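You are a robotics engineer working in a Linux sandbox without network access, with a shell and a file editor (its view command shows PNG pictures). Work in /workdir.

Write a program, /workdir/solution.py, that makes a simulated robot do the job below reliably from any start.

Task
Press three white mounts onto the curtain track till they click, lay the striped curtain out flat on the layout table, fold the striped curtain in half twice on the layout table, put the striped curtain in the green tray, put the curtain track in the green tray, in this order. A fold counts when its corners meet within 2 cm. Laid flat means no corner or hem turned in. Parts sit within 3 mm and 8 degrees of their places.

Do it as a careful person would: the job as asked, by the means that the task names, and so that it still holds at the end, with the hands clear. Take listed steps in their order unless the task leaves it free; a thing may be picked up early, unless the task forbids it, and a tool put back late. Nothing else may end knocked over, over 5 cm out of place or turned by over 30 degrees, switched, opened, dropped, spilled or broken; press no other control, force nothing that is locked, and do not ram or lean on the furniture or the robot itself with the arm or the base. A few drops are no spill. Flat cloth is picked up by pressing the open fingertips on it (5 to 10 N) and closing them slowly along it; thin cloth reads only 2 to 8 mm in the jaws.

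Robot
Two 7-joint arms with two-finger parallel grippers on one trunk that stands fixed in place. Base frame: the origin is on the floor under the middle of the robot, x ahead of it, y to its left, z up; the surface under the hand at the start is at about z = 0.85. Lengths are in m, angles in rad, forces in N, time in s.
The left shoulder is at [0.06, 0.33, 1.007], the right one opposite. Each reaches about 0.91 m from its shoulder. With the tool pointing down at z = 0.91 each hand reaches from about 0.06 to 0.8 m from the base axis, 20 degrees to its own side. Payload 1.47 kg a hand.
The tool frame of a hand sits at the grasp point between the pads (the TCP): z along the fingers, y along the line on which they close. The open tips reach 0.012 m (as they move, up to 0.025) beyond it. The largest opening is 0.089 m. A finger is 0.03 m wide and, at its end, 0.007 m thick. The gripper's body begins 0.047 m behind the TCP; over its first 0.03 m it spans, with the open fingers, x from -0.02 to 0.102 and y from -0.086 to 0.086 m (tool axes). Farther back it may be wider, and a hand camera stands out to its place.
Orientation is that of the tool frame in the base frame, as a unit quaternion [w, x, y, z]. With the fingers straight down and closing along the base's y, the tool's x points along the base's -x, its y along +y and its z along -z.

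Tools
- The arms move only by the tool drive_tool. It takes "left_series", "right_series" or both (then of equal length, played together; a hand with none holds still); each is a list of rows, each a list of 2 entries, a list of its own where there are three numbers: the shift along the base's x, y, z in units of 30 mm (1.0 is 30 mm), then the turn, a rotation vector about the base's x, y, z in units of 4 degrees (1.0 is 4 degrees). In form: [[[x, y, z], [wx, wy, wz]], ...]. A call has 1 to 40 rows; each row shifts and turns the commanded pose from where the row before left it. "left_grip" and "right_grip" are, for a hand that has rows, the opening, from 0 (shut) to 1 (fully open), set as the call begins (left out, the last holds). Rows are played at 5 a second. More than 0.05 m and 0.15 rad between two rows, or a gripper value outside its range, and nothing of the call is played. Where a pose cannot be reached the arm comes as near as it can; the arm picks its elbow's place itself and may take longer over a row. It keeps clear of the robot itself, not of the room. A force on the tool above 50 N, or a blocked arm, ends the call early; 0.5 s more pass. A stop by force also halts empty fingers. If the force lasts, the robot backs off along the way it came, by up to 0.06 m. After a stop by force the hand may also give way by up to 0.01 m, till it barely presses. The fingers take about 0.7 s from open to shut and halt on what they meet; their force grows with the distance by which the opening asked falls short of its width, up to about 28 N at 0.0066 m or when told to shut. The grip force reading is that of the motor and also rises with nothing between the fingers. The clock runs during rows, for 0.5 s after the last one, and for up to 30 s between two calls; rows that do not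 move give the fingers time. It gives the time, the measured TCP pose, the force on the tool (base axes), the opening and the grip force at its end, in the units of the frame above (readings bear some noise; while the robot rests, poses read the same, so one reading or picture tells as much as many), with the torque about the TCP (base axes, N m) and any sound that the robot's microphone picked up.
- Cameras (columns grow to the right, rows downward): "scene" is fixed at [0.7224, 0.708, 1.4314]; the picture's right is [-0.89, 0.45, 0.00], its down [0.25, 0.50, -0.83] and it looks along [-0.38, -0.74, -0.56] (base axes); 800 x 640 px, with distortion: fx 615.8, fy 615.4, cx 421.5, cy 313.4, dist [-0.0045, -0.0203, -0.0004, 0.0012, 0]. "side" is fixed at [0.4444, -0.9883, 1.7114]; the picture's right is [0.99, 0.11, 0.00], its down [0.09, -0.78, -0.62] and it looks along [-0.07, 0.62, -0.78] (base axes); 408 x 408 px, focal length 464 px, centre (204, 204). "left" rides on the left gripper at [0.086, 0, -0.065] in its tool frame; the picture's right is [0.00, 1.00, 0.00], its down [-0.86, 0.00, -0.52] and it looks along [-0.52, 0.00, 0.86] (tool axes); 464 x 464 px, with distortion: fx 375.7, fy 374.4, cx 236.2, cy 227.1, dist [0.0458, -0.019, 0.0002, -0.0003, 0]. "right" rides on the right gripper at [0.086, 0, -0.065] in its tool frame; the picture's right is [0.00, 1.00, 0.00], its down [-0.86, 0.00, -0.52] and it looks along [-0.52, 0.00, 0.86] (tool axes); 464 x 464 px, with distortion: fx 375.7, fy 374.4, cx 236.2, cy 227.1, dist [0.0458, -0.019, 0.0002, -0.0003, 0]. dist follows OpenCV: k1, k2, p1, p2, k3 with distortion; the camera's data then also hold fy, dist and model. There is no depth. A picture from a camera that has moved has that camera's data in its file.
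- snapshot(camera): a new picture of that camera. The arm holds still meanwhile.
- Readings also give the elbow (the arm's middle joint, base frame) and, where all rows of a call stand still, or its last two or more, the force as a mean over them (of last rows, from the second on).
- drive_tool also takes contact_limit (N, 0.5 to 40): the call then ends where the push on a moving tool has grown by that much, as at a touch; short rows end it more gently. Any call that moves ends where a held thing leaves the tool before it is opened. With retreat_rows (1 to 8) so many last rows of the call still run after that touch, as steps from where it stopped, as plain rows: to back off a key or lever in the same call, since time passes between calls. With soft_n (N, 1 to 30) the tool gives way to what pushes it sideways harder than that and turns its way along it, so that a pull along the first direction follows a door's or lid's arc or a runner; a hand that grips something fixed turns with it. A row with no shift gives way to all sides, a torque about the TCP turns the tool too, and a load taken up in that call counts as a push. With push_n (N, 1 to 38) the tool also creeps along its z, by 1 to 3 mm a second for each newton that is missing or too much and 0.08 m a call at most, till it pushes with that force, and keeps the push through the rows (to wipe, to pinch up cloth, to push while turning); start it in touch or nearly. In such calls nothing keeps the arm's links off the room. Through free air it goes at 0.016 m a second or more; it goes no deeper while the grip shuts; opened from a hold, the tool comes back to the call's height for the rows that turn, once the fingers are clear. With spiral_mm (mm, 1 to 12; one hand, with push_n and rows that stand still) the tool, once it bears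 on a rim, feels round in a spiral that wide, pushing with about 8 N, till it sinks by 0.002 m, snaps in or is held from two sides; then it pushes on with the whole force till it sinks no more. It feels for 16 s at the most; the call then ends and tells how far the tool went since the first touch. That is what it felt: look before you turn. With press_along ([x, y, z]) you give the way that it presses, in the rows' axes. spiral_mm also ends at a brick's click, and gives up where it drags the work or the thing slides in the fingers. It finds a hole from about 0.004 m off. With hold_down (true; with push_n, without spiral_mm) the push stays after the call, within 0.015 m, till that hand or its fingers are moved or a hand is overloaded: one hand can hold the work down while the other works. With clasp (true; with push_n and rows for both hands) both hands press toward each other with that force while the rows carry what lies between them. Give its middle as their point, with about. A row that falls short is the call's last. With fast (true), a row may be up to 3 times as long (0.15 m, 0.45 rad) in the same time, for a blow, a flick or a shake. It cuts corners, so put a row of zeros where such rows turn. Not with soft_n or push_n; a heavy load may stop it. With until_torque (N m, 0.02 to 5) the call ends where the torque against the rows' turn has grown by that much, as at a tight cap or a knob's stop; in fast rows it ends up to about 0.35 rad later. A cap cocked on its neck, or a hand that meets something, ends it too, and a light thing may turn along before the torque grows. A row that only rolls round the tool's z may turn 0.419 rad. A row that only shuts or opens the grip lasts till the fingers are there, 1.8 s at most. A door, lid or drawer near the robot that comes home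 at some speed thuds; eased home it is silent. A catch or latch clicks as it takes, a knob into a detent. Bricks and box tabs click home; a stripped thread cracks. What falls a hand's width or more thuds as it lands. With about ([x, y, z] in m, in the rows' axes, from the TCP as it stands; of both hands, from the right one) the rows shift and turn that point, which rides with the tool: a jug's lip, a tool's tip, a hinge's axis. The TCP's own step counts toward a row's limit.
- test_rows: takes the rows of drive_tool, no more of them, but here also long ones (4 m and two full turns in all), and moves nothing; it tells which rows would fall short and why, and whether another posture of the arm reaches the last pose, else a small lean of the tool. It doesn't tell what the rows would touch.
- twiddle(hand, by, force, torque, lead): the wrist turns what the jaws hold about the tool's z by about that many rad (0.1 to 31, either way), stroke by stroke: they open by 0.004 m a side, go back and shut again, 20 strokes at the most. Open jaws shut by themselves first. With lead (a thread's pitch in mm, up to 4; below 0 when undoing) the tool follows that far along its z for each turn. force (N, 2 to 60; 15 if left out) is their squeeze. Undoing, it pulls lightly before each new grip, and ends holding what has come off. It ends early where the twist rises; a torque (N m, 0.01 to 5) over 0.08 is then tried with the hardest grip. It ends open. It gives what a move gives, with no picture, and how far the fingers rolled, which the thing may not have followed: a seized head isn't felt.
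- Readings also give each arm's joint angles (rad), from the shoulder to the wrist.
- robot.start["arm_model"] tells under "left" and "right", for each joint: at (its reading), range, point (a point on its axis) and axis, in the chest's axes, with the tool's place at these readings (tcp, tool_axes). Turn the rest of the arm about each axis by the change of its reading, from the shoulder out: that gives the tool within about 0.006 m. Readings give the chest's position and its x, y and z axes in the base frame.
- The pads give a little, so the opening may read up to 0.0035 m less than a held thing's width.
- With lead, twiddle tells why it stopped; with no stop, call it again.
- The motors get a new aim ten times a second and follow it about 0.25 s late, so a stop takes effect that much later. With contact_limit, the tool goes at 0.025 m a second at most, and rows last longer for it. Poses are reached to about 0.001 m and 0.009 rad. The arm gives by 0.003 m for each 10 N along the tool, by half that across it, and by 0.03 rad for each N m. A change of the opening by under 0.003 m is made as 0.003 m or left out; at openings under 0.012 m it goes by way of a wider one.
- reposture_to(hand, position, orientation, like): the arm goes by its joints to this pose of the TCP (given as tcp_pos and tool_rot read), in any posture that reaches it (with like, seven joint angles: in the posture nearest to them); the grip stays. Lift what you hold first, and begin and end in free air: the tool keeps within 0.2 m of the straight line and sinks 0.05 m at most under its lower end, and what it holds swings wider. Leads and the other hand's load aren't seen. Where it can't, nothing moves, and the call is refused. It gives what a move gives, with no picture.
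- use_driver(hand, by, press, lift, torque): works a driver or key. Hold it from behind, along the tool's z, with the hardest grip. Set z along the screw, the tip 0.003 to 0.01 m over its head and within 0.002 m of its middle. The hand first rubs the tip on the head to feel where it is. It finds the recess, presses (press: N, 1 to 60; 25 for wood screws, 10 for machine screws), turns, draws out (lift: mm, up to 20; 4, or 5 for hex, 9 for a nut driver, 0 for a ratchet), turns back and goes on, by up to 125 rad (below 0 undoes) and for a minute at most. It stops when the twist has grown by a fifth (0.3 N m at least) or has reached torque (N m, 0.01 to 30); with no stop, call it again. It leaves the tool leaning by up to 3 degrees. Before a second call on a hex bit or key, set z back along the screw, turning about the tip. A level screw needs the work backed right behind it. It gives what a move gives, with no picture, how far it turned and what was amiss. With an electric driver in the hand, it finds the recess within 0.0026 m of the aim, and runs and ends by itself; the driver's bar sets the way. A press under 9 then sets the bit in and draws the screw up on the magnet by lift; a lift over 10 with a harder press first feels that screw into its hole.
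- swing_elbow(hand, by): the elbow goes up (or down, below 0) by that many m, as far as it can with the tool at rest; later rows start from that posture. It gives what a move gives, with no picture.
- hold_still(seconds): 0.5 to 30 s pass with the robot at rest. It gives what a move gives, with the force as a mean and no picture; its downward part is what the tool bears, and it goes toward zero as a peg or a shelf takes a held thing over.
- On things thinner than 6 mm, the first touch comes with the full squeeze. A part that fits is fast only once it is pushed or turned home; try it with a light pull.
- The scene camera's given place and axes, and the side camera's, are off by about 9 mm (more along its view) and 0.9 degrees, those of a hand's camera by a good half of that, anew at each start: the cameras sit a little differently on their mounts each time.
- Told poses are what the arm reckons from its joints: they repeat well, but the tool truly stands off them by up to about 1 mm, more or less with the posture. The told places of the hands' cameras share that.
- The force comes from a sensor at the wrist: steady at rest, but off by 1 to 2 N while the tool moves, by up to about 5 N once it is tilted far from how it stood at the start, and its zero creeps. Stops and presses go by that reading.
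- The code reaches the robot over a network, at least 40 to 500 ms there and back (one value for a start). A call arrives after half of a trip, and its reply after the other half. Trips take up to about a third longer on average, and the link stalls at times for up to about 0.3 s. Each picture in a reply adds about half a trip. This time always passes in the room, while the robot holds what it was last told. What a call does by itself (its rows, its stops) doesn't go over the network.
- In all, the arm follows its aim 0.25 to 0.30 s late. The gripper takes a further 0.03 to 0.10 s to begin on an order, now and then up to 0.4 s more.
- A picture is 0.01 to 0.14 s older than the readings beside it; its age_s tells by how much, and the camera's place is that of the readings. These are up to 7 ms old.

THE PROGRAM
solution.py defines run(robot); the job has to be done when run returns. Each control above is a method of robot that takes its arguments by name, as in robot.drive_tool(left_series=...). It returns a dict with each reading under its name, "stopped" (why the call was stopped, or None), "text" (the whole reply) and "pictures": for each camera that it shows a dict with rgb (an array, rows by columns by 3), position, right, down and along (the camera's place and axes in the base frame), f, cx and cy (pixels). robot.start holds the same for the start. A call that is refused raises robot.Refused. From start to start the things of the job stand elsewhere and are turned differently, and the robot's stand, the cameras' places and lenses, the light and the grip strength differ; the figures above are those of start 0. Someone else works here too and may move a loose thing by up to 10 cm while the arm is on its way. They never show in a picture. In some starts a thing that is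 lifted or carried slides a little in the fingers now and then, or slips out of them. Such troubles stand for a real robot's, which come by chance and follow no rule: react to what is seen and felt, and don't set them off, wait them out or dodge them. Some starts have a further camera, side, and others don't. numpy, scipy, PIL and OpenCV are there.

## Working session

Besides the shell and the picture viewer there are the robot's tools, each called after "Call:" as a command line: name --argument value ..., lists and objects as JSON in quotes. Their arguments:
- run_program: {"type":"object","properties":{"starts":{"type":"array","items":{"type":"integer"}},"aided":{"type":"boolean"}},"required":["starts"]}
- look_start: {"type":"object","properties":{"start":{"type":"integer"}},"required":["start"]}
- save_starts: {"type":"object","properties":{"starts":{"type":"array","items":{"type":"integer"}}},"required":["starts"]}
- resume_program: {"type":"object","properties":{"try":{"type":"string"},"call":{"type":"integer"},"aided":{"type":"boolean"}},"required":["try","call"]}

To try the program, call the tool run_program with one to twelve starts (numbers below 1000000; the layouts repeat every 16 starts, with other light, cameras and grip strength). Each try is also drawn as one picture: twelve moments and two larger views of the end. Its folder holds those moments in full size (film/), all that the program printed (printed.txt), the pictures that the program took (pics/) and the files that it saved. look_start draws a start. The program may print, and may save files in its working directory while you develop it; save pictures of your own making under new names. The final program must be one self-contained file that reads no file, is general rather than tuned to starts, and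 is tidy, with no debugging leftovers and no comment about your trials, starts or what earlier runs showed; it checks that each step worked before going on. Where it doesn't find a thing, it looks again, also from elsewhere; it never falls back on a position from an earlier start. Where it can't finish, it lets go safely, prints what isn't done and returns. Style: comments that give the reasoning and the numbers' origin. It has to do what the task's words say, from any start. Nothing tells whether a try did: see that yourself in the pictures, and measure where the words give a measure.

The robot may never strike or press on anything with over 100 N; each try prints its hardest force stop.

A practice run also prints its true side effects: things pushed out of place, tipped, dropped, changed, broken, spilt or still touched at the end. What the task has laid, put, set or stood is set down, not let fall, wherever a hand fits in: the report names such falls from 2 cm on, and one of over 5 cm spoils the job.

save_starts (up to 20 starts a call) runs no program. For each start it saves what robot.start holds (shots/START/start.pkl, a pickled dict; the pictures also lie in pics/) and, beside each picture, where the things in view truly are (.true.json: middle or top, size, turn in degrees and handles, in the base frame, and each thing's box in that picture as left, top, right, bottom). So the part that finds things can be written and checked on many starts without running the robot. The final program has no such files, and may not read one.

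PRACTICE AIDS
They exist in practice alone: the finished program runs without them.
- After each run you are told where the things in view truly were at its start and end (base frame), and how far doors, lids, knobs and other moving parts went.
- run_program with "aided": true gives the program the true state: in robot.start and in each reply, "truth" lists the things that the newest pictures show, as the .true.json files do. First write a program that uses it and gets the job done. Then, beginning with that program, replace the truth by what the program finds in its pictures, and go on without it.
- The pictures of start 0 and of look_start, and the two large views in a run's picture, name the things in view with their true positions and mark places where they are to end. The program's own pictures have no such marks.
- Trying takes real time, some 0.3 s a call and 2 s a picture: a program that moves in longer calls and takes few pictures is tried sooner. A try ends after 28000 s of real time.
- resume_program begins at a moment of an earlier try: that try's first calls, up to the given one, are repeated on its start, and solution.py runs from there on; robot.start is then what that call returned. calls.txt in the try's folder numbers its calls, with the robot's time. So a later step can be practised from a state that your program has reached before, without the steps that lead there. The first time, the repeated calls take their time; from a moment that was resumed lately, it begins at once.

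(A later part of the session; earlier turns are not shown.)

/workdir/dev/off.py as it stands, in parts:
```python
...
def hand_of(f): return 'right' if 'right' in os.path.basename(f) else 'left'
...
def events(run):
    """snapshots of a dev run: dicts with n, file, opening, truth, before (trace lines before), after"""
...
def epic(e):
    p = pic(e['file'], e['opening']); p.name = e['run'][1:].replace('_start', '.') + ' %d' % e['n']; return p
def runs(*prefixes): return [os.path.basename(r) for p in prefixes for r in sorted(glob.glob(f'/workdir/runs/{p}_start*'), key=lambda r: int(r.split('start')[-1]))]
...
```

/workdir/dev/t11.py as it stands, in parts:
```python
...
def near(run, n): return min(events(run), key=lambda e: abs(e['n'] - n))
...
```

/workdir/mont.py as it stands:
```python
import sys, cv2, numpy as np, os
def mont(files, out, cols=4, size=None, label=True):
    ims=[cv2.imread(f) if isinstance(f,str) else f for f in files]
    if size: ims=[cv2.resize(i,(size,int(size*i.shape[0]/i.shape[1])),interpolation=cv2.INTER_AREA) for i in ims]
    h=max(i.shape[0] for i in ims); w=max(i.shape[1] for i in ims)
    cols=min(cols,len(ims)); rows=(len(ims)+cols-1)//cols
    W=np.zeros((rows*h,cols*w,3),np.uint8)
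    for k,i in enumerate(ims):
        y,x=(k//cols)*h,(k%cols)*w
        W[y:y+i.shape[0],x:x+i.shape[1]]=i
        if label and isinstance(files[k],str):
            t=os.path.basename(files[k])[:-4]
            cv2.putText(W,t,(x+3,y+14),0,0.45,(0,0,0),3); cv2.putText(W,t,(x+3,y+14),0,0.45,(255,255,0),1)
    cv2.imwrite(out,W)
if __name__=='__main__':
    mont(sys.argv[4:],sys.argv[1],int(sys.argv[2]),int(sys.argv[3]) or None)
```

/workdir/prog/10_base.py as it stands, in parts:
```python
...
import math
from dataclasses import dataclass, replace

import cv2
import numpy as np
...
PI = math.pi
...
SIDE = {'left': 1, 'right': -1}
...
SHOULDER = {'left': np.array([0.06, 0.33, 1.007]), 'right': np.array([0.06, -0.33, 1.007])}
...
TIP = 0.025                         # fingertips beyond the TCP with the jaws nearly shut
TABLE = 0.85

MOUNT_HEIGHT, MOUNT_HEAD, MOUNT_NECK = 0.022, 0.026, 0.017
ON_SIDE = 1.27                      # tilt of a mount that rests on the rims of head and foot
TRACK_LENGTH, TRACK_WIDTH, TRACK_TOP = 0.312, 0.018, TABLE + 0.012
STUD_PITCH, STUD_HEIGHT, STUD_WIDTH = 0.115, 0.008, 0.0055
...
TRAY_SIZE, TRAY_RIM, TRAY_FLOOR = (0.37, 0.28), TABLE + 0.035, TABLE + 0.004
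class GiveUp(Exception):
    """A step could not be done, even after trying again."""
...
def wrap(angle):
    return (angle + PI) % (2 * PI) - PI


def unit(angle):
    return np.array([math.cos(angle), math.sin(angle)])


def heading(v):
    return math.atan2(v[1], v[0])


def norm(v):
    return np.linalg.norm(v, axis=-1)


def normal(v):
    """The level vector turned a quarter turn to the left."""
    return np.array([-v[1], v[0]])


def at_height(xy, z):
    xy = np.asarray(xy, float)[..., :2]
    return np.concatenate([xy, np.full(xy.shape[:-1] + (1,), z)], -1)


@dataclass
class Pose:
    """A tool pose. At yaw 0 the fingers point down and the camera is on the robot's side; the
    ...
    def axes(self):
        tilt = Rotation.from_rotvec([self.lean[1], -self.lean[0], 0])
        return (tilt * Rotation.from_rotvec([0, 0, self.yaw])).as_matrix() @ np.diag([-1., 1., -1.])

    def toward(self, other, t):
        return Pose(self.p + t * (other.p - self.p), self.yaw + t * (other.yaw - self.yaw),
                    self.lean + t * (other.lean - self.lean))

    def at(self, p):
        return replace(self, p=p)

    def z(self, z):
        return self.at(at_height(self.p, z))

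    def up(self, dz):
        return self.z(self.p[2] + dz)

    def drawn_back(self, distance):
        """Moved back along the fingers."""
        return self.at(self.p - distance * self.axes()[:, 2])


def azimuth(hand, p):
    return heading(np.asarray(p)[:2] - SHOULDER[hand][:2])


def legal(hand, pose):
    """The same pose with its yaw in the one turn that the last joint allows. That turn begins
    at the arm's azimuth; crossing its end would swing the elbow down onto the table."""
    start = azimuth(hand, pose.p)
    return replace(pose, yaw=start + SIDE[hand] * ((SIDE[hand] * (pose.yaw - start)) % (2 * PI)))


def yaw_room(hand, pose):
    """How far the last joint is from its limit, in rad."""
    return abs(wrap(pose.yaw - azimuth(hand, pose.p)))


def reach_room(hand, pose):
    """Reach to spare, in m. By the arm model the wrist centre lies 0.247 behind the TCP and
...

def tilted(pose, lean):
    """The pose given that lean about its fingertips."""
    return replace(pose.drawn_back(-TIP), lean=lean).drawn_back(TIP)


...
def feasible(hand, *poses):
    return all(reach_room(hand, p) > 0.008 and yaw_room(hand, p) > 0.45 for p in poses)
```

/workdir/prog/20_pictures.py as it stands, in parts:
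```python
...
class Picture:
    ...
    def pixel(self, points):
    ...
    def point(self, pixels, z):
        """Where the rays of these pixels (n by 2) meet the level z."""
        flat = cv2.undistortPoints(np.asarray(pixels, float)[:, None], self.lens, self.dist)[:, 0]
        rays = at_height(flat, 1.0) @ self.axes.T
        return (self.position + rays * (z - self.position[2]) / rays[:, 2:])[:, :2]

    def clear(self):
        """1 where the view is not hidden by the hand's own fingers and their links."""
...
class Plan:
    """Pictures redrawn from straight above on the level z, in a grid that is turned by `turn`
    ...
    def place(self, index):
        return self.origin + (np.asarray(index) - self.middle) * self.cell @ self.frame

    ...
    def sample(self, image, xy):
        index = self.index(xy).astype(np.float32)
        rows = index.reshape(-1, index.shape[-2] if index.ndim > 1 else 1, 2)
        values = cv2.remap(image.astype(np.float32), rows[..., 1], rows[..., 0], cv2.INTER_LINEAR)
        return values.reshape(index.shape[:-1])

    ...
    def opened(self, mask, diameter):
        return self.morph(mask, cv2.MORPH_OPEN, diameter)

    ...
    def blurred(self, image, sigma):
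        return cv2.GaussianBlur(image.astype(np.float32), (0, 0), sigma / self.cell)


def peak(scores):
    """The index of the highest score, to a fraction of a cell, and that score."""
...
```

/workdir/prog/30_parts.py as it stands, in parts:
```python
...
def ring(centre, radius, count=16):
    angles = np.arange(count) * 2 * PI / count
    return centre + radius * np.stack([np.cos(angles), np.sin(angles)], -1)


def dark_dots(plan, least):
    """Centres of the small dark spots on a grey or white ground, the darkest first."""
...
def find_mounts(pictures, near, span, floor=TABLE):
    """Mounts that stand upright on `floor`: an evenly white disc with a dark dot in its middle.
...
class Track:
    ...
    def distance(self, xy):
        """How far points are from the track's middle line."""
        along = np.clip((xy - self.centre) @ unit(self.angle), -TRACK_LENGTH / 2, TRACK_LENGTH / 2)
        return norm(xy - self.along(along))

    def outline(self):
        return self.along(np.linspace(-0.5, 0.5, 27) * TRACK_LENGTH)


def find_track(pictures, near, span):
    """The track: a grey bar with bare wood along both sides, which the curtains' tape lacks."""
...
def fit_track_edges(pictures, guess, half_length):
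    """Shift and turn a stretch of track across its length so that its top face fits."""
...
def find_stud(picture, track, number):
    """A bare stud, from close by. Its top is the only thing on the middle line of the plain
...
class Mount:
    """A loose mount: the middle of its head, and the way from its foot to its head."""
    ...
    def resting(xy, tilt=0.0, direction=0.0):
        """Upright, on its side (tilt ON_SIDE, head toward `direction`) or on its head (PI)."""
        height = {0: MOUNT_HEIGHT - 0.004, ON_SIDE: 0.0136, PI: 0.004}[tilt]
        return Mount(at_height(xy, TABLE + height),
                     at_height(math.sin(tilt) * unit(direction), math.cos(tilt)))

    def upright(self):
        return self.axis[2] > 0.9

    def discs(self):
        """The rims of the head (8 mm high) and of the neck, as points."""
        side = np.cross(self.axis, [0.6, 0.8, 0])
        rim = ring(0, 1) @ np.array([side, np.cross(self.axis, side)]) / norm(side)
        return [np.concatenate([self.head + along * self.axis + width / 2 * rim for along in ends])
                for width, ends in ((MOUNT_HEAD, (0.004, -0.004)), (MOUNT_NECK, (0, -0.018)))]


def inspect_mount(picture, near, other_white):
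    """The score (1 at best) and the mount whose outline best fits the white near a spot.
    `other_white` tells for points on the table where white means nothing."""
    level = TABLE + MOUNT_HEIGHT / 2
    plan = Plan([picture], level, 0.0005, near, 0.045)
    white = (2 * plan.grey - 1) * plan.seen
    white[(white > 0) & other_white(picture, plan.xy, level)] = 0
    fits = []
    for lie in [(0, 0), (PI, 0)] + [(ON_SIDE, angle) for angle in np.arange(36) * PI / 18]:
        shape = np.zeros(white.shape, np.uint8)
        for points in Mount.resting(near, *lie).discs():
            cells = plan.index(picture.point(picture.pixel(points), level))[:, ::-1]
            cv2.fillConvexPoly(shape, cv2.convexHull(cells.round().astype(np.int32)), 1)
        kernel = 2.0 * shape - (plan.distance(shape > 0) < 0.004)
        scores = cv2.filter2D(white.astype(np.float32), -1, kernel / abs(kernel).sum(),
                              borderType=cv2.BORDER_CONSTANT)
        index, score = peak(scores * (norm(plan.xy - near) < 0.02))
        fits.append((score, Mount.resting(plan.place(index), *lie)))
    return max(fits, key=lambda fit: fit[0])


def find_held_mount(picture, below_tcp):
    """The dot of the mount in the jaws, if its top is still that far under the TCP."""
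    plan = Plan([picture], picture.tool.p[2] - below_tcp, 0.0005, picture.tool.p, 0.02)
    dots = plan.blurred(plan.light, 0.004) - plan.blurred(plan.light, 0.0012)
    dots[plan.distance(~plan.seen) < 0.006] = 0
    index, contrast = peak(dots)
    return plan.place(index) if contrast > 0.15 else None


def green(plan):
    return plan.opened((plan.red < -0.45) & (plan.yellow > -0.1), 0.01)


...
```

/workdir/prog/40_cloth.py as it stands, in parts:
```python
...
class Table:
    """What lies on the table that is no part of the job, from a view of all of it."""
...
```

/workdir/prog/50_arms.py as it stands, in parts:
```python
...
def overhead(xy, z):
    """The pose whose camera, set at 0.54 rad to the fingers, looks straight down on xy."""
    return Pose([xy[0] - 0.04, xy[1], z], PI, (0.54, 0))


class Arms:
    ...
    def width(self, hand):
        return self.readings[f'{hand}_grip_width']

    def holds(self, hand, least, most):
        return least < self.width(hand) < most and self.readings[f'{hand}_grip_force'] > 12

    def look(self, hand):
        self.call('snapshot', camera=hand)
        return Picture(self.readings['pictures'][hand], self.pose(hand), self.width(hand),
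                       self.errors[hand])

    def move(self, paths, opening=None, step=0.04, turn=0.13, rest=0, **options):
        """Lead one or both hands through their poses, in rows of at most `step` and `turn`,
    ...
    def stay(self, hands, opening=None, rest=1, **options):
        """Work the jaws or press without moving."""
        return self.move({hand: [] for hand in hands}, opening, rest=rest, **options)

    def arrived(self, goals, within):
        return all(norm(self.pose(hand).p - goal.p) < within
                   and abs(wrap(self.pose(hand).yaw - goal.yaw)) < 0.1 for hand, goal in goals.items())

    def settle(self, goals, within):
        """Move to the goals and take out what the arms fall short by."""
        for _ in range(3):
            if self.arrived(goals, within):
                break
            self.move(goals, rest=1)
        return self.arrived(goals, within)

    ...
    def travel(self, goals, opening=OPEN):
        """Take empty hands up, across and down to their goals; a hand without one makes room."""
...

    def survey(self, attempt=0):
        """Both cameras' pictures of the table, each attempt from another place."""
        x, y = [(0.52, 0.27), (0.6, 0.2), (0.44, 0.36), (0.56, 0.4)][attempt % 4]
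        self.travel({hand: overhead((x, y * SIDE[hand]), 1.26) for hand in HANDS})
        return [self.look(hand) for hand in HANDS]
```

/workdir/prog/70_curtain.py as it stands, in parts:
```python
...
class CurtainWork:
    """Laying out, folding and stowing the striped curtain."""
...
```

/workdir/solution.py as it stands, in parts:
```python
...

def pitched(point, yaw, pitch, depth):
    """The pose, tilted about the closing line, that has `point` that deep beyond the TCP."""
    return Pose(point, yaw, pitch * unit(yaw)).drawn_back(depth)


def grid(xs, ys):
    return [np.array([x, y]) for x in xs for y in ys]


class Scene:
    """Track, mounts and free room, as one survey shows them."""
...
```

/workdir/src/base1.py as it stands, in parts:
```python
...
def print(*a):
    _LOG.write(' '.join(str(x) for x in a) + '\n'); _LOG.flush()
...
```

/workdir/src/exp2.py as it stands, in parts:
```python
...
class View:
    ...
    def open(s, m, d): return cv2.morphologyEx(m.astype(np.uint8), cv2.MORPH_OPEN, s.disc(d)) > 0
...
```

View /workdir/view/m.png

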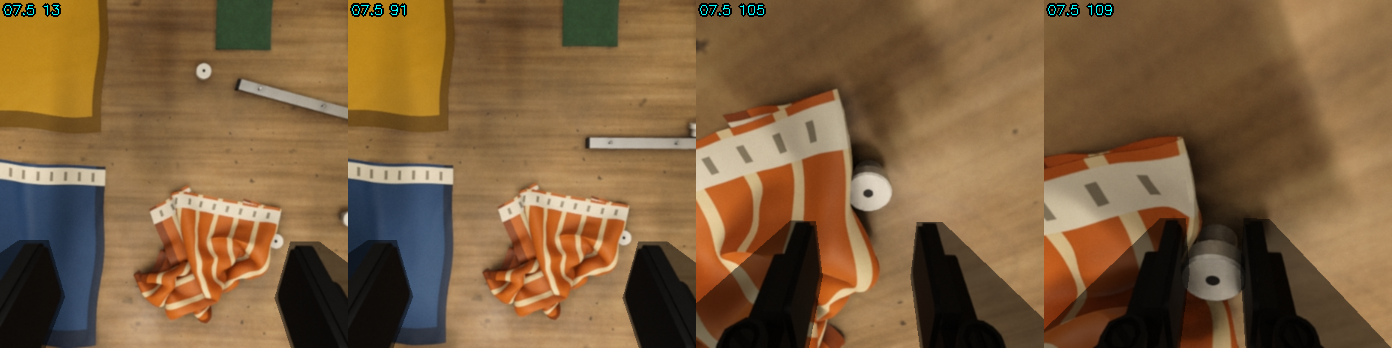

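```bash
cd /workdir; python3 - <<'E'
s = open('prog/30_parts.py').read()
a = s.index('def inspect_mount'); b = s.index('def find_held_mount')
s = s[:a] + '''def inspect_mount(picture, near, misleading):
    """A score (1 at best) and the mount whose outline best fits the white near a spot.
    `misleading(ground, xy)` tells where other white things lie, by the points at which a line
    of sight meets the table and the level of the track."""
    plan = Plan([picture], TRACK_TOP, 0.0005, near, 0.045)
    eye = picture.position
    ground = eye[:2] + (plan.xy - eye[:2]) * (eye[2] - TABLE) / (eye[2] - TRACK_TOP)
    white = ((2 * plan.grey - 1) * plan.seen).astype(np.float32)
    white[(white > 0) & misleading(ground, plan.xy)] = 0
    fits = []
    for lie in [(0, 0), (PI, 0)] + [(ON_SIDE, angle) for angle in np.arange(36) * PI / 18]:
        shape = np.zeros(white.shape, np.uint8)
        for points in Mount.resting(near, *lie).discs():
            cells = plan.index(picture.point(picture.pixel(points), TRACK_TOP))[:, ::-1]
            cv2.fillConvexPoly(shape, cv2.convexHull(cells.round().astype(np.int32)), 1)
        kernel = 2.0 * shape - (plan.distance(shape > 0) < 0.004)
        scores = cv2.filter2D(white, -1, kernel / abs(kernel).sum(), borderType=cv2.BORDER_CONSTANT)
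        index, score = peak(scores * (norm(plan.xy - near[:2]) < 0.02))
        fits.append((score, Mount.resting(plan.place(index), *lie)))
    # A dot where an upright mount would have it settles the matter, and is more exact.
    for dot in dark_dots(Plan([picture], TABLE + MOUNT_HEIGHT, 0.001, near, 0.035), 0.2):
        if norm(dot - fits[0][1].head[:2]) < 0.004:
            return 1.0, Mount.resting(dot)
    return max(fits, key=lambda fit: fit[0])


''' + s[b:]
s = s.replace('''    def discs(self):''', '''    def grasp(self, yaw, pitch, shift=0.0):
        """A pose round the head, with the fingertips' lowest corner just above the table. A
        toppled mount is held by the very tips, to leave room for tilting them the other way."""
        room = self.head[2] - TABLE - (0.003 if self.upright() else 0.002) - FINGER / 2 * abs(math.sin(pitch))
        beyond = min(room / math.cos(pitch), 0.014 if self.upright() else 0.006)
        return pitched(self.head + at_height(shift * unit(yaw), 0), yaw, pitch, TIP - beyond)

    def discs(self):''')
a = s.index('def find_held_mount'); b = s.index('def green')
s = s[:a] + '''def find_held_mount(picture, below_tcp):
    """The dot of the mount in the jaws, in the tool's axes, taken to be that far under the TCP."""
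    tool = picture.tool
    plan = Plan([picture], tool.p[2] - below_tcp, 0.0005, tool.p, 0.022)
    dots = plan.blurred(plan.light, 0.004) - plan.blurred(plan.light, 0.0012)
    dots[plan.distance(~plan.seen) < 0.006] = 0
    index, contrast = peak(dots)
    return at_height(plan.place(index) - tool.p[:2], 0) @ tool.axes() if contrast > 0.15 else None


''' + s[b:]
open('prog/30_parts.py', 'w').write(s)

s = open('prog/10_base.py').read()
s = s.replace("TABLE = 0.85\n", "FINGER = 0.03                       # width of a finger\nTABLE = 0.85\n")
s = s.replace('''def tilted(pose, lean):''', '''def pitched(point, yaw, pitch, depth):
    """The pose, tilted about the closing line, that has `point` that deep beyond the TCP."""
    return Pose(point, yaw, pitch * unit(yaw)).drawn_back(depth)


def tilted(pose, lean):''')
s = s.replace('''def at_height(xy, z):''', '''def grid(xs, ys):
    return [np.array([x, y]) for x in xs for y in ys]


def at_height(xy, z):''')
open('prog/10_base.py', 'w').write(s)

s = open('prog/50_arms.py').read()
a = s.index('    def survey(')
s = s[:a] + '''    def survey(self, attempt=0):
        """Three pictures that cover the table; each attempt takes them from other places."""
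        x, y = [(0.5, 0.0), (0.58, 0.06), (0.44, -0.06)][attempt % 3]
        left, middle, right = (overhead((x, y + aside), 1.26) for aside in (0.32, 0, -0.32))
        self.travel({'left': left, 'right': middle})
        pictures = [self.look(hand) for hand in HANDS]
        self.travel({'left': left, 'right': right})
        return pictures + [self.look('right')]


'''
s = s.replace('''    def holds(self, hand, least, most):''', '''    def force(self, hand):
        return np.array(self.readings[f'{hand}_contact_force'])

    def holds(self, hand, least, most):''')
open('prog/50_arms.py', 'w').write(s)
E
cat > prog/60_track.py <<'E'
# ---------------------------------------------------------------------------------- track and mounts

LIFT = 0.042        # clears mounts and the tray's rim, yet a slip does no harm
JAWS = 0.042        # opening on the way down to a part: 8 mm of play a side or more
PITCHES = (0, -0.2, 0.2, -0.35, 0.35, -0.5, 0.5)    # tilting the fingers outward adds reach


def fingers(pose, opening=JAWS):
    """Points on the outline of the two fingertips."""
    return pose.drawn_back(-TIP).p[:2] + np.array(
        [side * (opening / 2 + out) * normal(unit(pose.yaw)) + along * FINGER / 2 * unit(pose.yaw)
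         for side in (-1, 1) for out in (-0.006, 0.008) for along in (-1, 0, 1)])


class Scene:
    """Track, mounts and free room, as one survey shows them."""

    def __init__(self, pictures, first=None, mistaken=()):
        self.table = table = Table(pictures)
        self.track = find_track(pictures, (0.55, 0.0), (0.38, 0.65))
        self.loose, self.bare = [], []
        if self.track is None:
            return
        plan, taken = table.plan, list(mistaken)
        for number in (-1, 0, 1):
            if has_mount(pictures, self.track.stud(number)):
                taken.append(self.track.stud(number))
            else:
                self.bare.append(number)
        for picture in pictures:
            for xy in find_mounts([picture], picture.position, 0.34):
                if all(norm(xy - other) > 0.015 for other in taken):
                    taken.append(xy)
                    self.loose.append(Mount.resting(xy))
        away = lambda spots: np.min([norm(plan.xy - xy) for xy in spots], 0, initial=1) > 0.026
        cloth = (table.to_curtain == 0) | ((table.to_curtain < 0.035) & ~plan.wood & plan.seen & away(taken))
        self.to_cloth = plan.distance(cloth) - plan.distance(~cloth)
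        # Whatever else is white before anything has been touched is paint.
        self.paint = first.paint if first else \
            table.marks & away(taken) & (self.track.distance(plan.xy) > 0.02)
        if len(self.loose) < len(self.bare):
            unknown = (plan.grey > 0.5) & ~self.misleading(plan.xy, plan.xy) & away(taken) \
                & (table.clearance > 0)
            self.loose += self.toppled(pictures, plan.opened(unknown, 0.008))

    def misleading(self, ground, xy):
        plan = self.table.plan
        return (plan.sample(self.paint, ground) > 0.5) | (plan.sample(self.to_cloth, xy) < 0) \
            | (self.track.distance(xy) < TRACK_WIDTH / 2 + 0.001)

    def toppled(self, pictures, unknown):
        """As many mounts as are missing, from among the white patches that nothing explains."""
        fits = []
        for index in cv2.connectedComponentsWithStats(unknown.astype(np.uint8))[3][1:]:
            xy = self.table.plan.place(index[::-1])
            fits.append(max((inspect_mount(picture, xy, self.misleading) for picture in pictures
                             if abs(picture.position[1] - xy[1]) < 0.27),
                            key=lambda fit: fit[0], default=(0, None)))
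        fits.sort(key=lambda fit: -fit[0])
        return [mount for score, mount in fits[:len(self.bare) - len(self.loose)] if score > 0.5]

    def room(self, points, mount=None, track=True):
        """The least distance of the points from anything but that mount (and the track)."""
        gaps = [self.table.room(points), self.table.plan.sample(self.to_cloth, points).min()]
        gaps += [norm(points - other.head[:2]).min() - (0.013 if other.upright() else 0.02)
                 for other in self.loose if other is not mount]
        if track:
            gaps.append(self.track.distance(points).min() - TRACK_WIDTH / 2 - 0.002)
        return min(gaps)

    def way(self, start, end):
        """A point by way of which something carried low gets round the curtain."""
        def cost(via):
            line = np.concatenate([np.linspace(start, via, 20), np.linspace(via, end, 20)])
            gap = self.table.plan.sample(self.to_cloth, line)
            return norm(via - start) + norm(end - via) + np.maximum(0.06 - gap, 0).sum()
        return min([(start + end) / 2] + grid(np.arange(0.4, 0.65, 0.04), np.arange(-0.2, 0.4, 0.04)),
                   key=cost)


class TrackWork:
    """Everything that is done with the track and its mounts."""

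    def __init__(self, arms):
        self.arms = arms
        self.first = None       # the scene before anything was touched
        self.mistaken = []      # spots that looked like a mount only from afar
        self.misses = 0         # grasps in a row that failed; the next is then made another way

    def survey(self):
        """A scene with the track and all three mounts in it, or as many as can be found."""
        scenes = []
        for attempt in range(3):
            scene = Scene(self.arms.survey(attempt), self.first, self.mistaken)
            if scene.track:
                self.first = self.first or scene
                scenes.append(scene)
                if len(scene.loose) >= len(scene.bare):
                    break
        if not scenes:
            raise GiveUp('the track is nowhere to be seen')
        return max(scenes, key=lambda scene: len(scene.loose) - len(scene.bare))

    def fit_mounts(self):
        for _ in range(24):
            scene = self.survey()
            if not scene.bare and self.arms.clicks >= 3:
                return scene
            if not self.workable(scene.track):
                self.move_track(scene, self.work_place(scene))
            elif not scene.bare:
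                self.press_all(scene.track)
            elif scene.loose:
                self.fit_one(scene)
            elif self.mistaken:
                self.mistaken = []
            else:
                CurtainWork(self.arms, scene.table).pull_aside()    # it may hide a mount
        raise GiveUp('not all mounts have clicked')

    @staticmethod
    def workable(track, spare=0.008):
        """Whether either hand gets above every stud with its fingers upright."""
        return all(reach_room(hand, Pose(at_height(track.stud(number), 0.93), 0)) > spare
                   for hand in HANDS for number in (-1, 1))

    def work_place(self, scene):
        places = [Track(xy, angle) for xy in grid(np.arange(0.38, 0.6, 0.02), np.arange(-0.12, 0.1, 0.03))
                  for angle in np.arange(0, PI, PI / 12)]
        return max((place for place in places if self.workable(place, 0.02)),
                   key=lambda place: min(scene.room(place.outline(), track=False), 0.06)
                   - 0.01 * norm(place.centre - scene.track.centre))

    def choose(self, ways, what):
        """The cheapest of these ways, or after misses one further down the list."""
        ways = sorted(ways, key=lambda way: way[0])
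        if not ways:
            raise GiveUp(f'{what} is out of reach')
        return ways[3 * self.misses % len(ways)]

    # -- carrying

    def take(self, hand, pose, width, opening=JAWS):
        """Go down round a part and shut the jaws; True if they hold something of that width.
        Cloth that is caught with it does not show in the width, but pulls at the hand."""
        arms = self.arms
        arms.settle({hand: pose.drawn_back(0.035)}, 0.001)
        if not arms.move({hand: pose}, opening, contact_limit=6):
            arms.stay([hand], 0, rest=2)
            if arms.holds(hand, width - 0.002, width + 0.001) and norm(arms.force(hand)[:2]) < 7:
                self.misses = 0
                return True
        self.misses += 1
        self.let_go(hand)
        return False

    def carry(self, hand, path, width):
        """False if the part has slipped out on the way."""
        self.arms.move({hand: path}, step=0.03, rest=1)
        return self.arms.holds(hand, width - 0.003, width + 0.003)

    def put_down(self, hand, pose):
        """Lower what the hand holds till it stands, let go and lift the hand clear."""
        self.arms.move({hand: pose.up(0.012)})
        self.arms.move({hand: pose.up(-0.008)}, contact_limit=4)
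        self.let_go(hand)

    def let_go(self, hand):
        self.arms.stay([hand], JAWS)
        self.arms.move({hand: self.arms.pose(hand).drawn_back(0.05)})

    # -- the track

    @staticmethod
    def track_grasp(centre, offset, yaw, pitch, roll=0.0):
        """A pose across the track, with the lowest corner of a fingertip 3 mm above the table."""
        tip = at_height(centre + offset * unit(yaw), TABLE + 0.0035 + FINGER / 2 * abs(pitch) + 0.016 * abs(roll))
        return Pose(tip, yaw, pitch * unit(yaw) + roll * normal(unit(yaw))).drawn_back(TIP)

    def track_grasps(self, scene, place, floor):
        """All ways (cost, hand, yaw, offset, pitch, roll, pose at the end) to move the track there."""
        # Clear of the studs, and as near the middle as may be, so that it hangs level.
        offsets = [way * offset for offset in (0.038, 0.075, 0.146) for way in (-1, 1)]
        yaws = (scene.track.angle, scene.track.angle + PI)
        for hand, yaw, offset, pitch, roll in product(HANDS, yaws, offsets, PITCHES, (0, -0.15, 0.15)):
            grasp = legal(hand, self.track_grasp(scene.track.centre, offset, yaw, pitch, roll))
            for turned in (place.angle, place.angle + PI):
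                end = legal(hand, self.track_grasp(place.centre, offset, turned, pitch).up(floor - TABLE))
                if feasible(hand, grasp.up(LIFT), end.up(LIFT)):
                    cramped = max(0.01 - scene.room(fingers(grasp), track=False), 0)
                    cost = 10 * abs(offset) + abs(pitch) + 5 * abs(roll) + 100 * cramped \
                        + 0.1 * abs(end.yaw - grasp.yaw)
                    yield cost, hand, yaw, offset, pitch, roll, end

    def move_track(self, scene, place, floor=TABLE):
        """Try once to move the track to a place; the next look tells whether that worked."""
        arms = self.arms
        _, hand, yaw, offset, pitch, roll, end = self.choose(self.track_grasps(scene, place, floor), 'the track')
        grasp = legal(hand, self.track_grasp(scene.track.centre, offset, yaw, pitch, roll))
        arms.travel({hand: grasp.drawn_back(0.08)}, JAWS)
        guess = Track(scene.track.centre + np.clip(offset, -0.075, 0.075) * unit(yaw), yaw)
        stretch = fit_track_edges([arms.look(hand)], guess, 0.022)
        if stretch is None:
            self.misses += 1
            return
        grasp = grasp.at(grasp.p + at_height(stretch.centre - guess.centre, 0))
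        if self.take(hand, grasp, TRACK_WIDTH, 0.032 if roll else JAWS) \
                and self.carry(hand, [grasp.up(LIFT), end.z(grasp.p[2] + LIFT)], TRACK_WIDTH):
            self.put_down(hand, end)

    def park_track(self):
        """Get the finished track out of the curtain's way, beyond the tray; returns the table."""
        for _ in range(8):
            scene = self.fit_mounts()
            if scene.track.outline()[:, 1].max() < -0.23:
                return scene.table
            places = [Track(xy, angle) for xy in grid(np.arange(0.5, 0.75, 0.01), (-0.41,))
                      for angle in (PI / 2 - 0.2, PI / 2, PI / 2 + 0.2)]
            self.move_track(scene, max(places, key=lambda place: -0.01 * place.centre[0]
                                       + min(scene.room(place.outline(), track=False), 0.06)))
        raise GiveUp('the track could not be moved out of the way')

    def into_tray(self, place):
        """Lay the track at its place in the tray."""
        for _ in range(8):
            scene = Scene(look_at_tray(self.arms), self.first)
            if scene.track is None:
                scene = self.survey()
            if norm(scene.track.centre - place.centre) < 0.03:
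                return
            self.move_track(scene, place, TRAY_FLOOR)
        raise GiveUp('the track is not in the tray')

    # -- mounts

    @staticmethod
    def mount_grasps(scene, mounts):
        """All ways (cost, hand, mount, yaw, pitch, shift, room for the fingers) to take one of these."""
        for mount in mounts:
            yaws, pitches, shifts, best = np.arange(0, 2 * PI, PI / 12), PITCHES, (0, -0.008, 0.008), 0
            if mount.on_side():     # the fingers should point at its foot, to be tilted back later
                yaws, shifts, best = (heading(-mount.axis), heading(mount.axis)), (0,), 0.35
            elif not mount.upright():
                pitches, shifts, best = (0.2,), (0,), 0.2
            for yaw, pitch, shift in product(yaws, pitches, shifts):
                pose = mount.grasp(yaw, pitch, shift)
                room = scene.room(fingers(pose), mount)
                for hand in HANDS:
                    if feasible(hand, pose.up(LIFT)):
                        cost = 2 * abs(pitch - best) + 40 * abs(shift) + 100 * max(0.012 - room, 0) \
                            + norm(mount.head[:2] - SHOULDER[hand][:2]) - 0.1 * yaw_room(hand, pose) \
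                            + 5 * (mount.axis[:2] @ unit(yaw) > 0.5)
                        yield cost, hand, mount, yaw, pitch, shift, room

    def fit_one(self, scene):
        """Try once to fit a mount, or first to stand it where it can be taken upright."""
        arms, mounts = self.arms, scene.loose
        for _ in range(3):
            _, hand, mount, yaw, pitch, shift, room = self.choose(self.mount_grasps(scene, mounts), 'a mount')
            if room < 0.002 and scene.track.distance(mount.head[:2]) < 0.045:
                return self.move_track(scene, self.work_place(scene))
            arms.travel({hand: mount.grasp(yaw, pitch, shift).drawn_back(0.055)}, JAWS)
            score, seen = inspect_mount(arms.look(hand), mount.head, scene.misleading)
            if score < 0.5:
                return self.mistaken.append(mount.head[:2])
            if seen.axis @ mount.axis > 0.9:
                break
            scene.loose[scene.loose.index(mount)], mounts = seen, [seen]
        else:
            return None
        if seen.on_side():
            yaw += wrap(heading(seen.axis) - heading(mount.axis))
        if not self.take(hand, legal(hand, seen.grasp(yaw, pitch, shift)), MOUNT_HEAD):
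            return None
        mount.head, mount.axis, grasp = seen.head, seen.axis, arms.pose(hand)
        if not (seen.upright() and pitch == 0 and self.seat(scene, hand, mount, grasp)) \
                and arms.holds(hand, MOUNT_HEAD - 0.004, MOUNT_HEAD + 0.004):
            self.stand_mount(scene, hand, mount, grasp)
        return None

    def stand_mount(self, scene, hand, mount, grasp):
        """Set the held mount on a free spot where it is easy to take. One that has toppled is
        tilted back by 1 rad or more on the way, and drops onto its foot (or side) from there."""
        here = self.arms.pose(hand)
        behind = np.array([0, 0] if mount.upright() else [0, 0.05, 0.1])[:, None]   # room for the hand
        spot = max(grid(np.arange(0.5, 0.68, 0.02), np.arange(-0.1, 0.3, 0.02) * SIDE[hand]),
                   key=lambda xy: min(scene.room(xy - behind * unit(azimuth(hand, xy)), mount), 0.06)
                   + min(reach_room(hand, Pose(at_height(xy, 0.93), 0)), 0.04)
                   - 0.02 * norm(xy - here.p[:2]) - 0.03 * scene.painted(ring(xy, 0.015)).mean())
        end = here.at(at_height(spot, grasp.p[2]))
        if mount.axis[:2] @ unit(grasp.yaw) > 0.5:      # could only be taken the wrong way round
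            end = replace(end, yaw=azimuth(hand, spot) + SIDE[hand] * PI / 2)
        elif not mount.upright():
            pitch = max(grasp.lean @ unit(grasp.yaw) - ON_SIDE, -1.0)
            end = pitched(Mount.resting(spot).head, azimuth(hand, spot) + PI, pitch, norm(mount.head - grasp.p))
        end = legal(hand, end)
        if self.carry(hand, [here.z(grasp.p[2] + LIFT), end.up(LIFT)], MOUNT_HEAD):
            self.put_down(hand, end)

    def seat(self, scene, hand, mount, grasp):
        """Put the held mount on a bare stud and press it; False if the hand still has it."""
        arms, track = self.arms, scene.track
        # The jaws centre the mount between them; along their width it stays where it stood.
        offset = (grasp.p - mount.head)[:2] @ unit(grasp.yaw)
        below_tcp = grasp.p[2] - TABLE - MOUNT_HEIGHT
        dot = find_held_mount(arms.look(hand), below_tcp)
        # Hover across the track and 25 mm past the stud, so that the camera sees it.
        hovers = [(number, legal(hand, Pose(at_height(track.stud(number) + (0.025 + offset) * unit(yaw),
                                                      grasp.p[2] + LIFT), yaw)))
                  for number in scene.bare for yaw in (track.angle - PI / 2, track.angle + PI / 2)]
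        number, hover = max(hovers, key=lambda way: min(yaw_room(hand, way[1]), 0.8)
                            + min(reach_room(hand, way[1]), 0.02) * 30
                            - 0.05 * abs(way[1].yaw - grasp.yaw))
        via = grasp.toward(hover, 0.5).at(at_height(scene.way(grasp.p[:2], hover.p[:2]), hover.p[2]))
        if not (self.carry(hand, [grasp.up(LIFT), via, hover], MOUNT_HEAD) and arms.settle({hand: hover}, 0.003)):
            return False
        picture = arms.look(hand)
        stud, dot_now = find_stud(picture, track, number), find_held_mount(picture, below_tcp)
        # If the mount has slid in the jaws, one picture cannot tell which way.
        slid = dot is not None and (dot_now is None or norm(dot_now - dot) > 0.0015)
        if stud is None or slid:
            return False
        home = hover.at(at_height(stud + offset * unit(hover.yaw), grasp.p[2] + TRACK_TOP - TABLE))
        start = home.up(STUD_HEIGHT + 0.003)
        arms.move({hand: [home.z(hover.p[2]), start]}, rest=1)
        arms.settle({hand: start}, 0.0004)
        if not (arms.arrived({hand: start}, 0.0015) and self.press(hand, home)):
            return False
        self.let_go(hand)
        return True

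    def press(self, hand, home):
        """Press the held mount till it clicks; True if it has gone down over the stud."""
        arms, clicks = self.arms, self.arms.clicks
        down = lambda: arms.pose(hand).p[2] < home.p[2] + 0.003
        arms.move({hand: home.up(0.001)}, contact_limit=4)
        if not down():      # it bears on the stud's top or chamfer
            arms.stay([hand], push_n=25, spiral_mm=4)
        for force in (25, 35):
            if arms.clicks == clicks and down():
                arms.stay([hand], rest=5, push_n=force)
        return arms.holds(hand, MOUNT_HEAD - 0.004, MOUNT_HEAD + 0.004) and (arms.clicks > clicks or down())

    def press_all(self, track):
        """Press the mounts that sit on the studs with shut fingertips till all have clicked."""
        arms = self.arms
        for number in (-1, 0, 1):
            if arms.clicks < 3:
                hand = 'left' if track.stud(number)[1] > 0 else 'right'
                top = Pose(at_height(track.stud(number), TRACK_TOP + MOUNT_HEIGHT + TIP), PI)
                arms.travel({hand: top.up(0.015)}, 0)
                arms.move({hand: legal(hand, top)}, contact_limit=4)
                arms.stay([hand], rest=5, push_n=30)
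        arms.clicks = max(arms.clicks, 3)       # what takes 30 N without a sound is home already


def look_at_tray(arms):
    arms.travel({'right': overhead((0.48, -0.46), 1.3)})
    return [arms.look('right')]


E
python3 - <<'E'
s = open('/workdir/prog/30_parts.py').read()
s = s.replace('''    def grasp(self, yaw''', '''    def on_side(self):
        return abs(self.axis[2]) < 0.9

    def grasp(self, yaw''')
s = s.replace('''@dataclass
class Track:''', '''def has_mount(pictures, stud):
    """Whether a mount sits on this stud: its dot is 0.65 and more darker than all that is round
    it, a bare stud 0.5 at most. Of several views the steepest counts."""
    plan = Plan(pictures, TRACK_TOP + MOUNT_HEIGHT, 0.001, stud, 0.02)
    dots = plan.blurred(plan.light, 0.004) - plan.blurred(plan.light, 0.001)
    dot = plan.place(peak(dots * (norm(plan.xy - stud) < 0.005))[0])
    depth = np.percentile(plan.sample(plan.light, ring(dot, 0.006)), 20) - plan.sample(plan.light, dot)
    return depth > 0.55 and plan.sample(plan.grey, ring(dot, 0.01)).mean() > 0.75


@dataclass
class Track:''')
open('/workdir/prog/30_parts.py', 'w').write(s)
s = open('/workdir/prog/10_base.py').read()
s = s.replace("from dataclasses import dataclass, replace\n", "from dataclasses import dataclass, replace\nfrom itertools import product\n")
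open('/workdir/prog/10_base.py', 'w').write(s)
s = open('/workdir/prog/60_track.py').read()
s = s.replace('''    def misleading(self, ground, xy):
        plan = self.table.plan
        return (plan.sample(self.paint, ground) > 0.5) | (plan.sample(self.to_cloth, xy) < 0) \\
''', '''    def painted(self, xy):
        return self.table.plan.sample(self.paint, xy) > 0.5

    def misleading(self, ground, xy):
        return self.painted(ground) | (self.table.plan.sample(self.to_cloth, xy) < 0) \\
''')
open('/workdir/prog/60_track.py', 'w').write(s)
E
cd dev; cat > t16.py <<'E'
from off import *
# Scene on all surveys, and close-up inspections
for run in runs(*(sys.argv[1:] or ['007'])):
    ev = events(run); first = None; scene = None; out = []
    for k, a in enumerate(ev):
        b = ev[k + 1] if k + 1 < len(ev) else None
        if b and b['n'] == a['n'] + 1 and hand_of(a['file']) == 'left' and hand_of(b['file']) == 'right':
            grp = [a, b] + ([ev[k + 2]] if run > '057' and k + 2 < len(ev) else [])
            ps = [epic(e) for e in grp]
            if ps[0].tool.p[2] < 1.255 or (run < '058' and abs(ps[0].tool.p[1]) > 0.3): continue
            T = a['track'] or b['track']
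            if T is None: continue
            ms = []
            for m in sum((e['mounts'] for e in grp), []):
                if all(norm(m[0] - o[0]) > 0.005 for o in ms): ms.append(m)
            t0 = time.time(); sc = Scene(ps, first); dt = time.time() - t0
            if sc.track is None: print(ps[0].name, 'NO TRACK'); continue
            first = first or sc; scene = sc
            on = [k for k in (-1, 0, 1) if any(norm(m[0][:2] - sc.track.stud(k)) < 0.006 for m in ms)]
            loose = [m for m in ms if all(norm(m[0][:2] - sc.track.stud(k)) >= 0.006 for k in (-1, 0, 1))]
            err = []
            if sorted(on + sc.bare) != [-1, 0, 1]: err.append(f'on {on} bare {sc.bare}')
            for m in loose:
                f = [x for x in sc.loose if norm(x.head[:2] - m[0][:2]) < 0.012]
                if not f: err.append(f'missed {m}')
                elif abs(math.degrees(math.acos(f[0].axis[2])) - m[2]) > 20: err.append(f'tilt {f[0].axis} {m}')
            err += [f'ghost {x.head}' for x in sc.loose if all(norm(x.head[:2] - m[0][:2]) > 0.012 for m in loose)]
            if err: print(ps[0].name, *err)
        elif a['stage'] == 'fit_one' and scene and a['mounts']:
            p = epic(a)
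            if p.tool.p[2] > 1: continue
            m = min(a['mounts'], key=lambda m: norm(m[0][:2] - p.tool.drawn_back(-0.066).p[:2]))
            s, seen = inspect_mount(p, p.tool.drawn_back(-0.066).p, scene.misleading)
            out.append(f"{s:.2f}/{norm(seen.head[:2] - m[0][:2]) * 1000:.1f}" + ('' if seen.upright() and m[2] < 10 else f' t{math.degrees(math.acos(seen.axis[2])):.0f}/{m[2]}'))
    print(run, *out, 'dt %.1f' % dt)
E
time python3 t16.py
```

```text
007_start0 1.00/0.3 1.00/0.8 1.00/0.9 1.00/2.2 dt 0.8
07.1 13 ghost [0.59725484 0.00641935 0.868     ]
07.1 53 missed (array([0.588, 0.046, 0.861]), -2.3911010752322315, 71) ghost [0.55939782 0.00405624 0.868     ]
007_start1 1.00/0.7 1.00/0.6 1.00/0.3 1.00/0.7 1.00/0.6 dt 1.7
007_start2 1.00/0.4 1.00/0.7 -0.00/125.5 1.00/1.8 dt 0.8
007_start3 dt 0.8
07.4 28 ghost [ 0.55886529 -0.06584511  0.868     ]
07.4 51 ghost [ 0.55941799 -0.06835137  0.868     ]
007_start4 1.00/1.3 1.00/0.5 1.00/0.3 dt 0.8
07.5 125 missed (array([ 0.554, -0.136,  0.862]), -0.9250245035569946, 74) missed (array([ 0.599, -0.026,  0.861]), -2.234021442552742, 74) ghost [0.57477078 0.0944256  0.8636    ]
07.5 128 missed (array([ 0.554, -0.136,  0.862]), -0.9250245035569946, 74) tilt [0. 0. 1.] (array([ 0.599, -0.026,  0.861]), -2.234021442552742, 74) ghost [0.57590479 0.11668082 0.8636    ]
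07.5 141 missed (array([ 0.554, -0.136,  0.862]), -0.9250245035569946, 74) missed (array([ 0.599, -0.026,  0.861]), -2.234021442552742, 74) ghost [0.57501567 0.09849618 0.8636    ]
07.5 144 missed (array([ 0.554, -0.136,  0.862]), -0.9250245035569946, 74) tilt [0. 0. 1.] (array([ 0.599, -0.026,  0.861]), -2.234021442552742, 74) ghost [0.57617844 0.11368513 0.8636    ]
007_start5 1.00/1.2 1.00/0.6 1.00/0.6 1.00/11.5 t0/10 dt 1.7
007_start6 1.00/1.0 1.00/1.1 1.00/1.1 1.00/0.3 dt 0.8
07.7 79 on [-1, 0] bare [-1, 1]
07.7 98 on [-1, 0] bare [-1, 1]
07.7 101 on [-1, 0] bare [-1, 1]
07.7 128 on [-1, 0] bare [-1, 1]
07.7 154 on [-1, 0] bare [-1, 1]
07.7 157 on [-1, 0] bare [-1, 1]
07.7 185 on [-1, 0] bare [-1, 1]
07.7 216 on [-1, 0] bare [-1, 1]
07.7 219 on [-1, 0] bare [-1, 1]
007_start7 1.00/0.8 1.00/0.7 1.00/0.8 1.00/1.4 1.00/1.1 1.00/0.7 1.00/0.4 dt 1.5
07.8 55 tilt [0. 0. 1.] (array([0.566, 0.003, 0.861]), -1.1519173063162575, 73)
07.8 86 missed (array([0.563, 0.01 , 0.862]), -1.1519173063162575, 73) ghost [0.50070599 0.08355927 0.868     ]
07.8 118 tilt [0. 0. 1.] (array([0.564, 0.009, 0.861]), -1.1344640137963142, 74)
007_start8 1.00/0.9 1.00/0.1 1.00/0.1 dt 2.4
007_start9 1.00/0.7 1.00/1.5 1.00/0.8 dt 0.9
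007_start10 1.00/1.0 1.00/0.7 1.00/0.5 dt 0.9
07.11 39 ghost [0.64895281 0.00709167 0.868     ]
07.11 64 missed (array([ 0.638, -0.065,  0.861]), -1.3439035240356338, 180) ghost [ 0.65470152 -0.00382238  0.868     ]
07.11 67 tilt [0. 0. 1.] (array([ 0.638, -0.065,  0.861]), -1.3439035240356338, 180)
07.11 103 missed (array([ 0.638, -0.065,  0.861]), -1.3439035240356338, 180) ghost [0.43241511 0.02157619 0.868     ]
07.11 106 tilt [0. 0. 1.] (array([ 0.638, -0.065,  0.861]), -1.3439035240356338, 180)
07.11 140 missed (array([ 0.638, -0.065,  0.861]), -1.3439035240356338, 180) missed (array([0.659, 0.009, 0.883]), 0.9250245035569946, 0) ghost [0.66539728 0.02189221 0.868     ] ghost [0.43252123 0.01970229 0.868     ]
07.11 143 on [] bare [0, 1] missed (array([ 0.638, -0.065,  0.861]), -1.3439035240356338, 180) ghost [0.54597652 0.00662591 0.868     ]
07.11 156 missed (array([ 0.638, -0.065,  0.861]), -1.3439035240356338, 180) missed (array([0.659, 0.009, 0.883]), 0.9250245035569946, 0) ghost [0.66530975 0.02225504 0.868     ] ghost [0.43282268 0.02010479 0.868     ]
07.11 159 tilt [0. 0. 1.] (array([ 0.638, -0.065,  0.861]), -1.3439035240356338, 180)
07.11 172 missed (array([ 0.638, -0.065,  0.861]), -1.3439035240356338, 180) missed (array([0.659, 0.009, 0.883]), 0.9250245035569946, 0) ghost [0.43319915 0.03014816 0.868     ] ghost [0.66537566 0.02190557 0.868     ]
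07.11 175 on [] bare [0, 1] missed (array([ 0.638, -0.065,  0.861]), -1.3439035240356338, 180)
007_start11 1.00/1.0 1.00/1.6 1.00/1.6 0.63/19.3 t73/0 0.49/2.5 t73/0 dt 0.9
real	2m4.570s
user	2m1.904s
sys	0m4.646s
```

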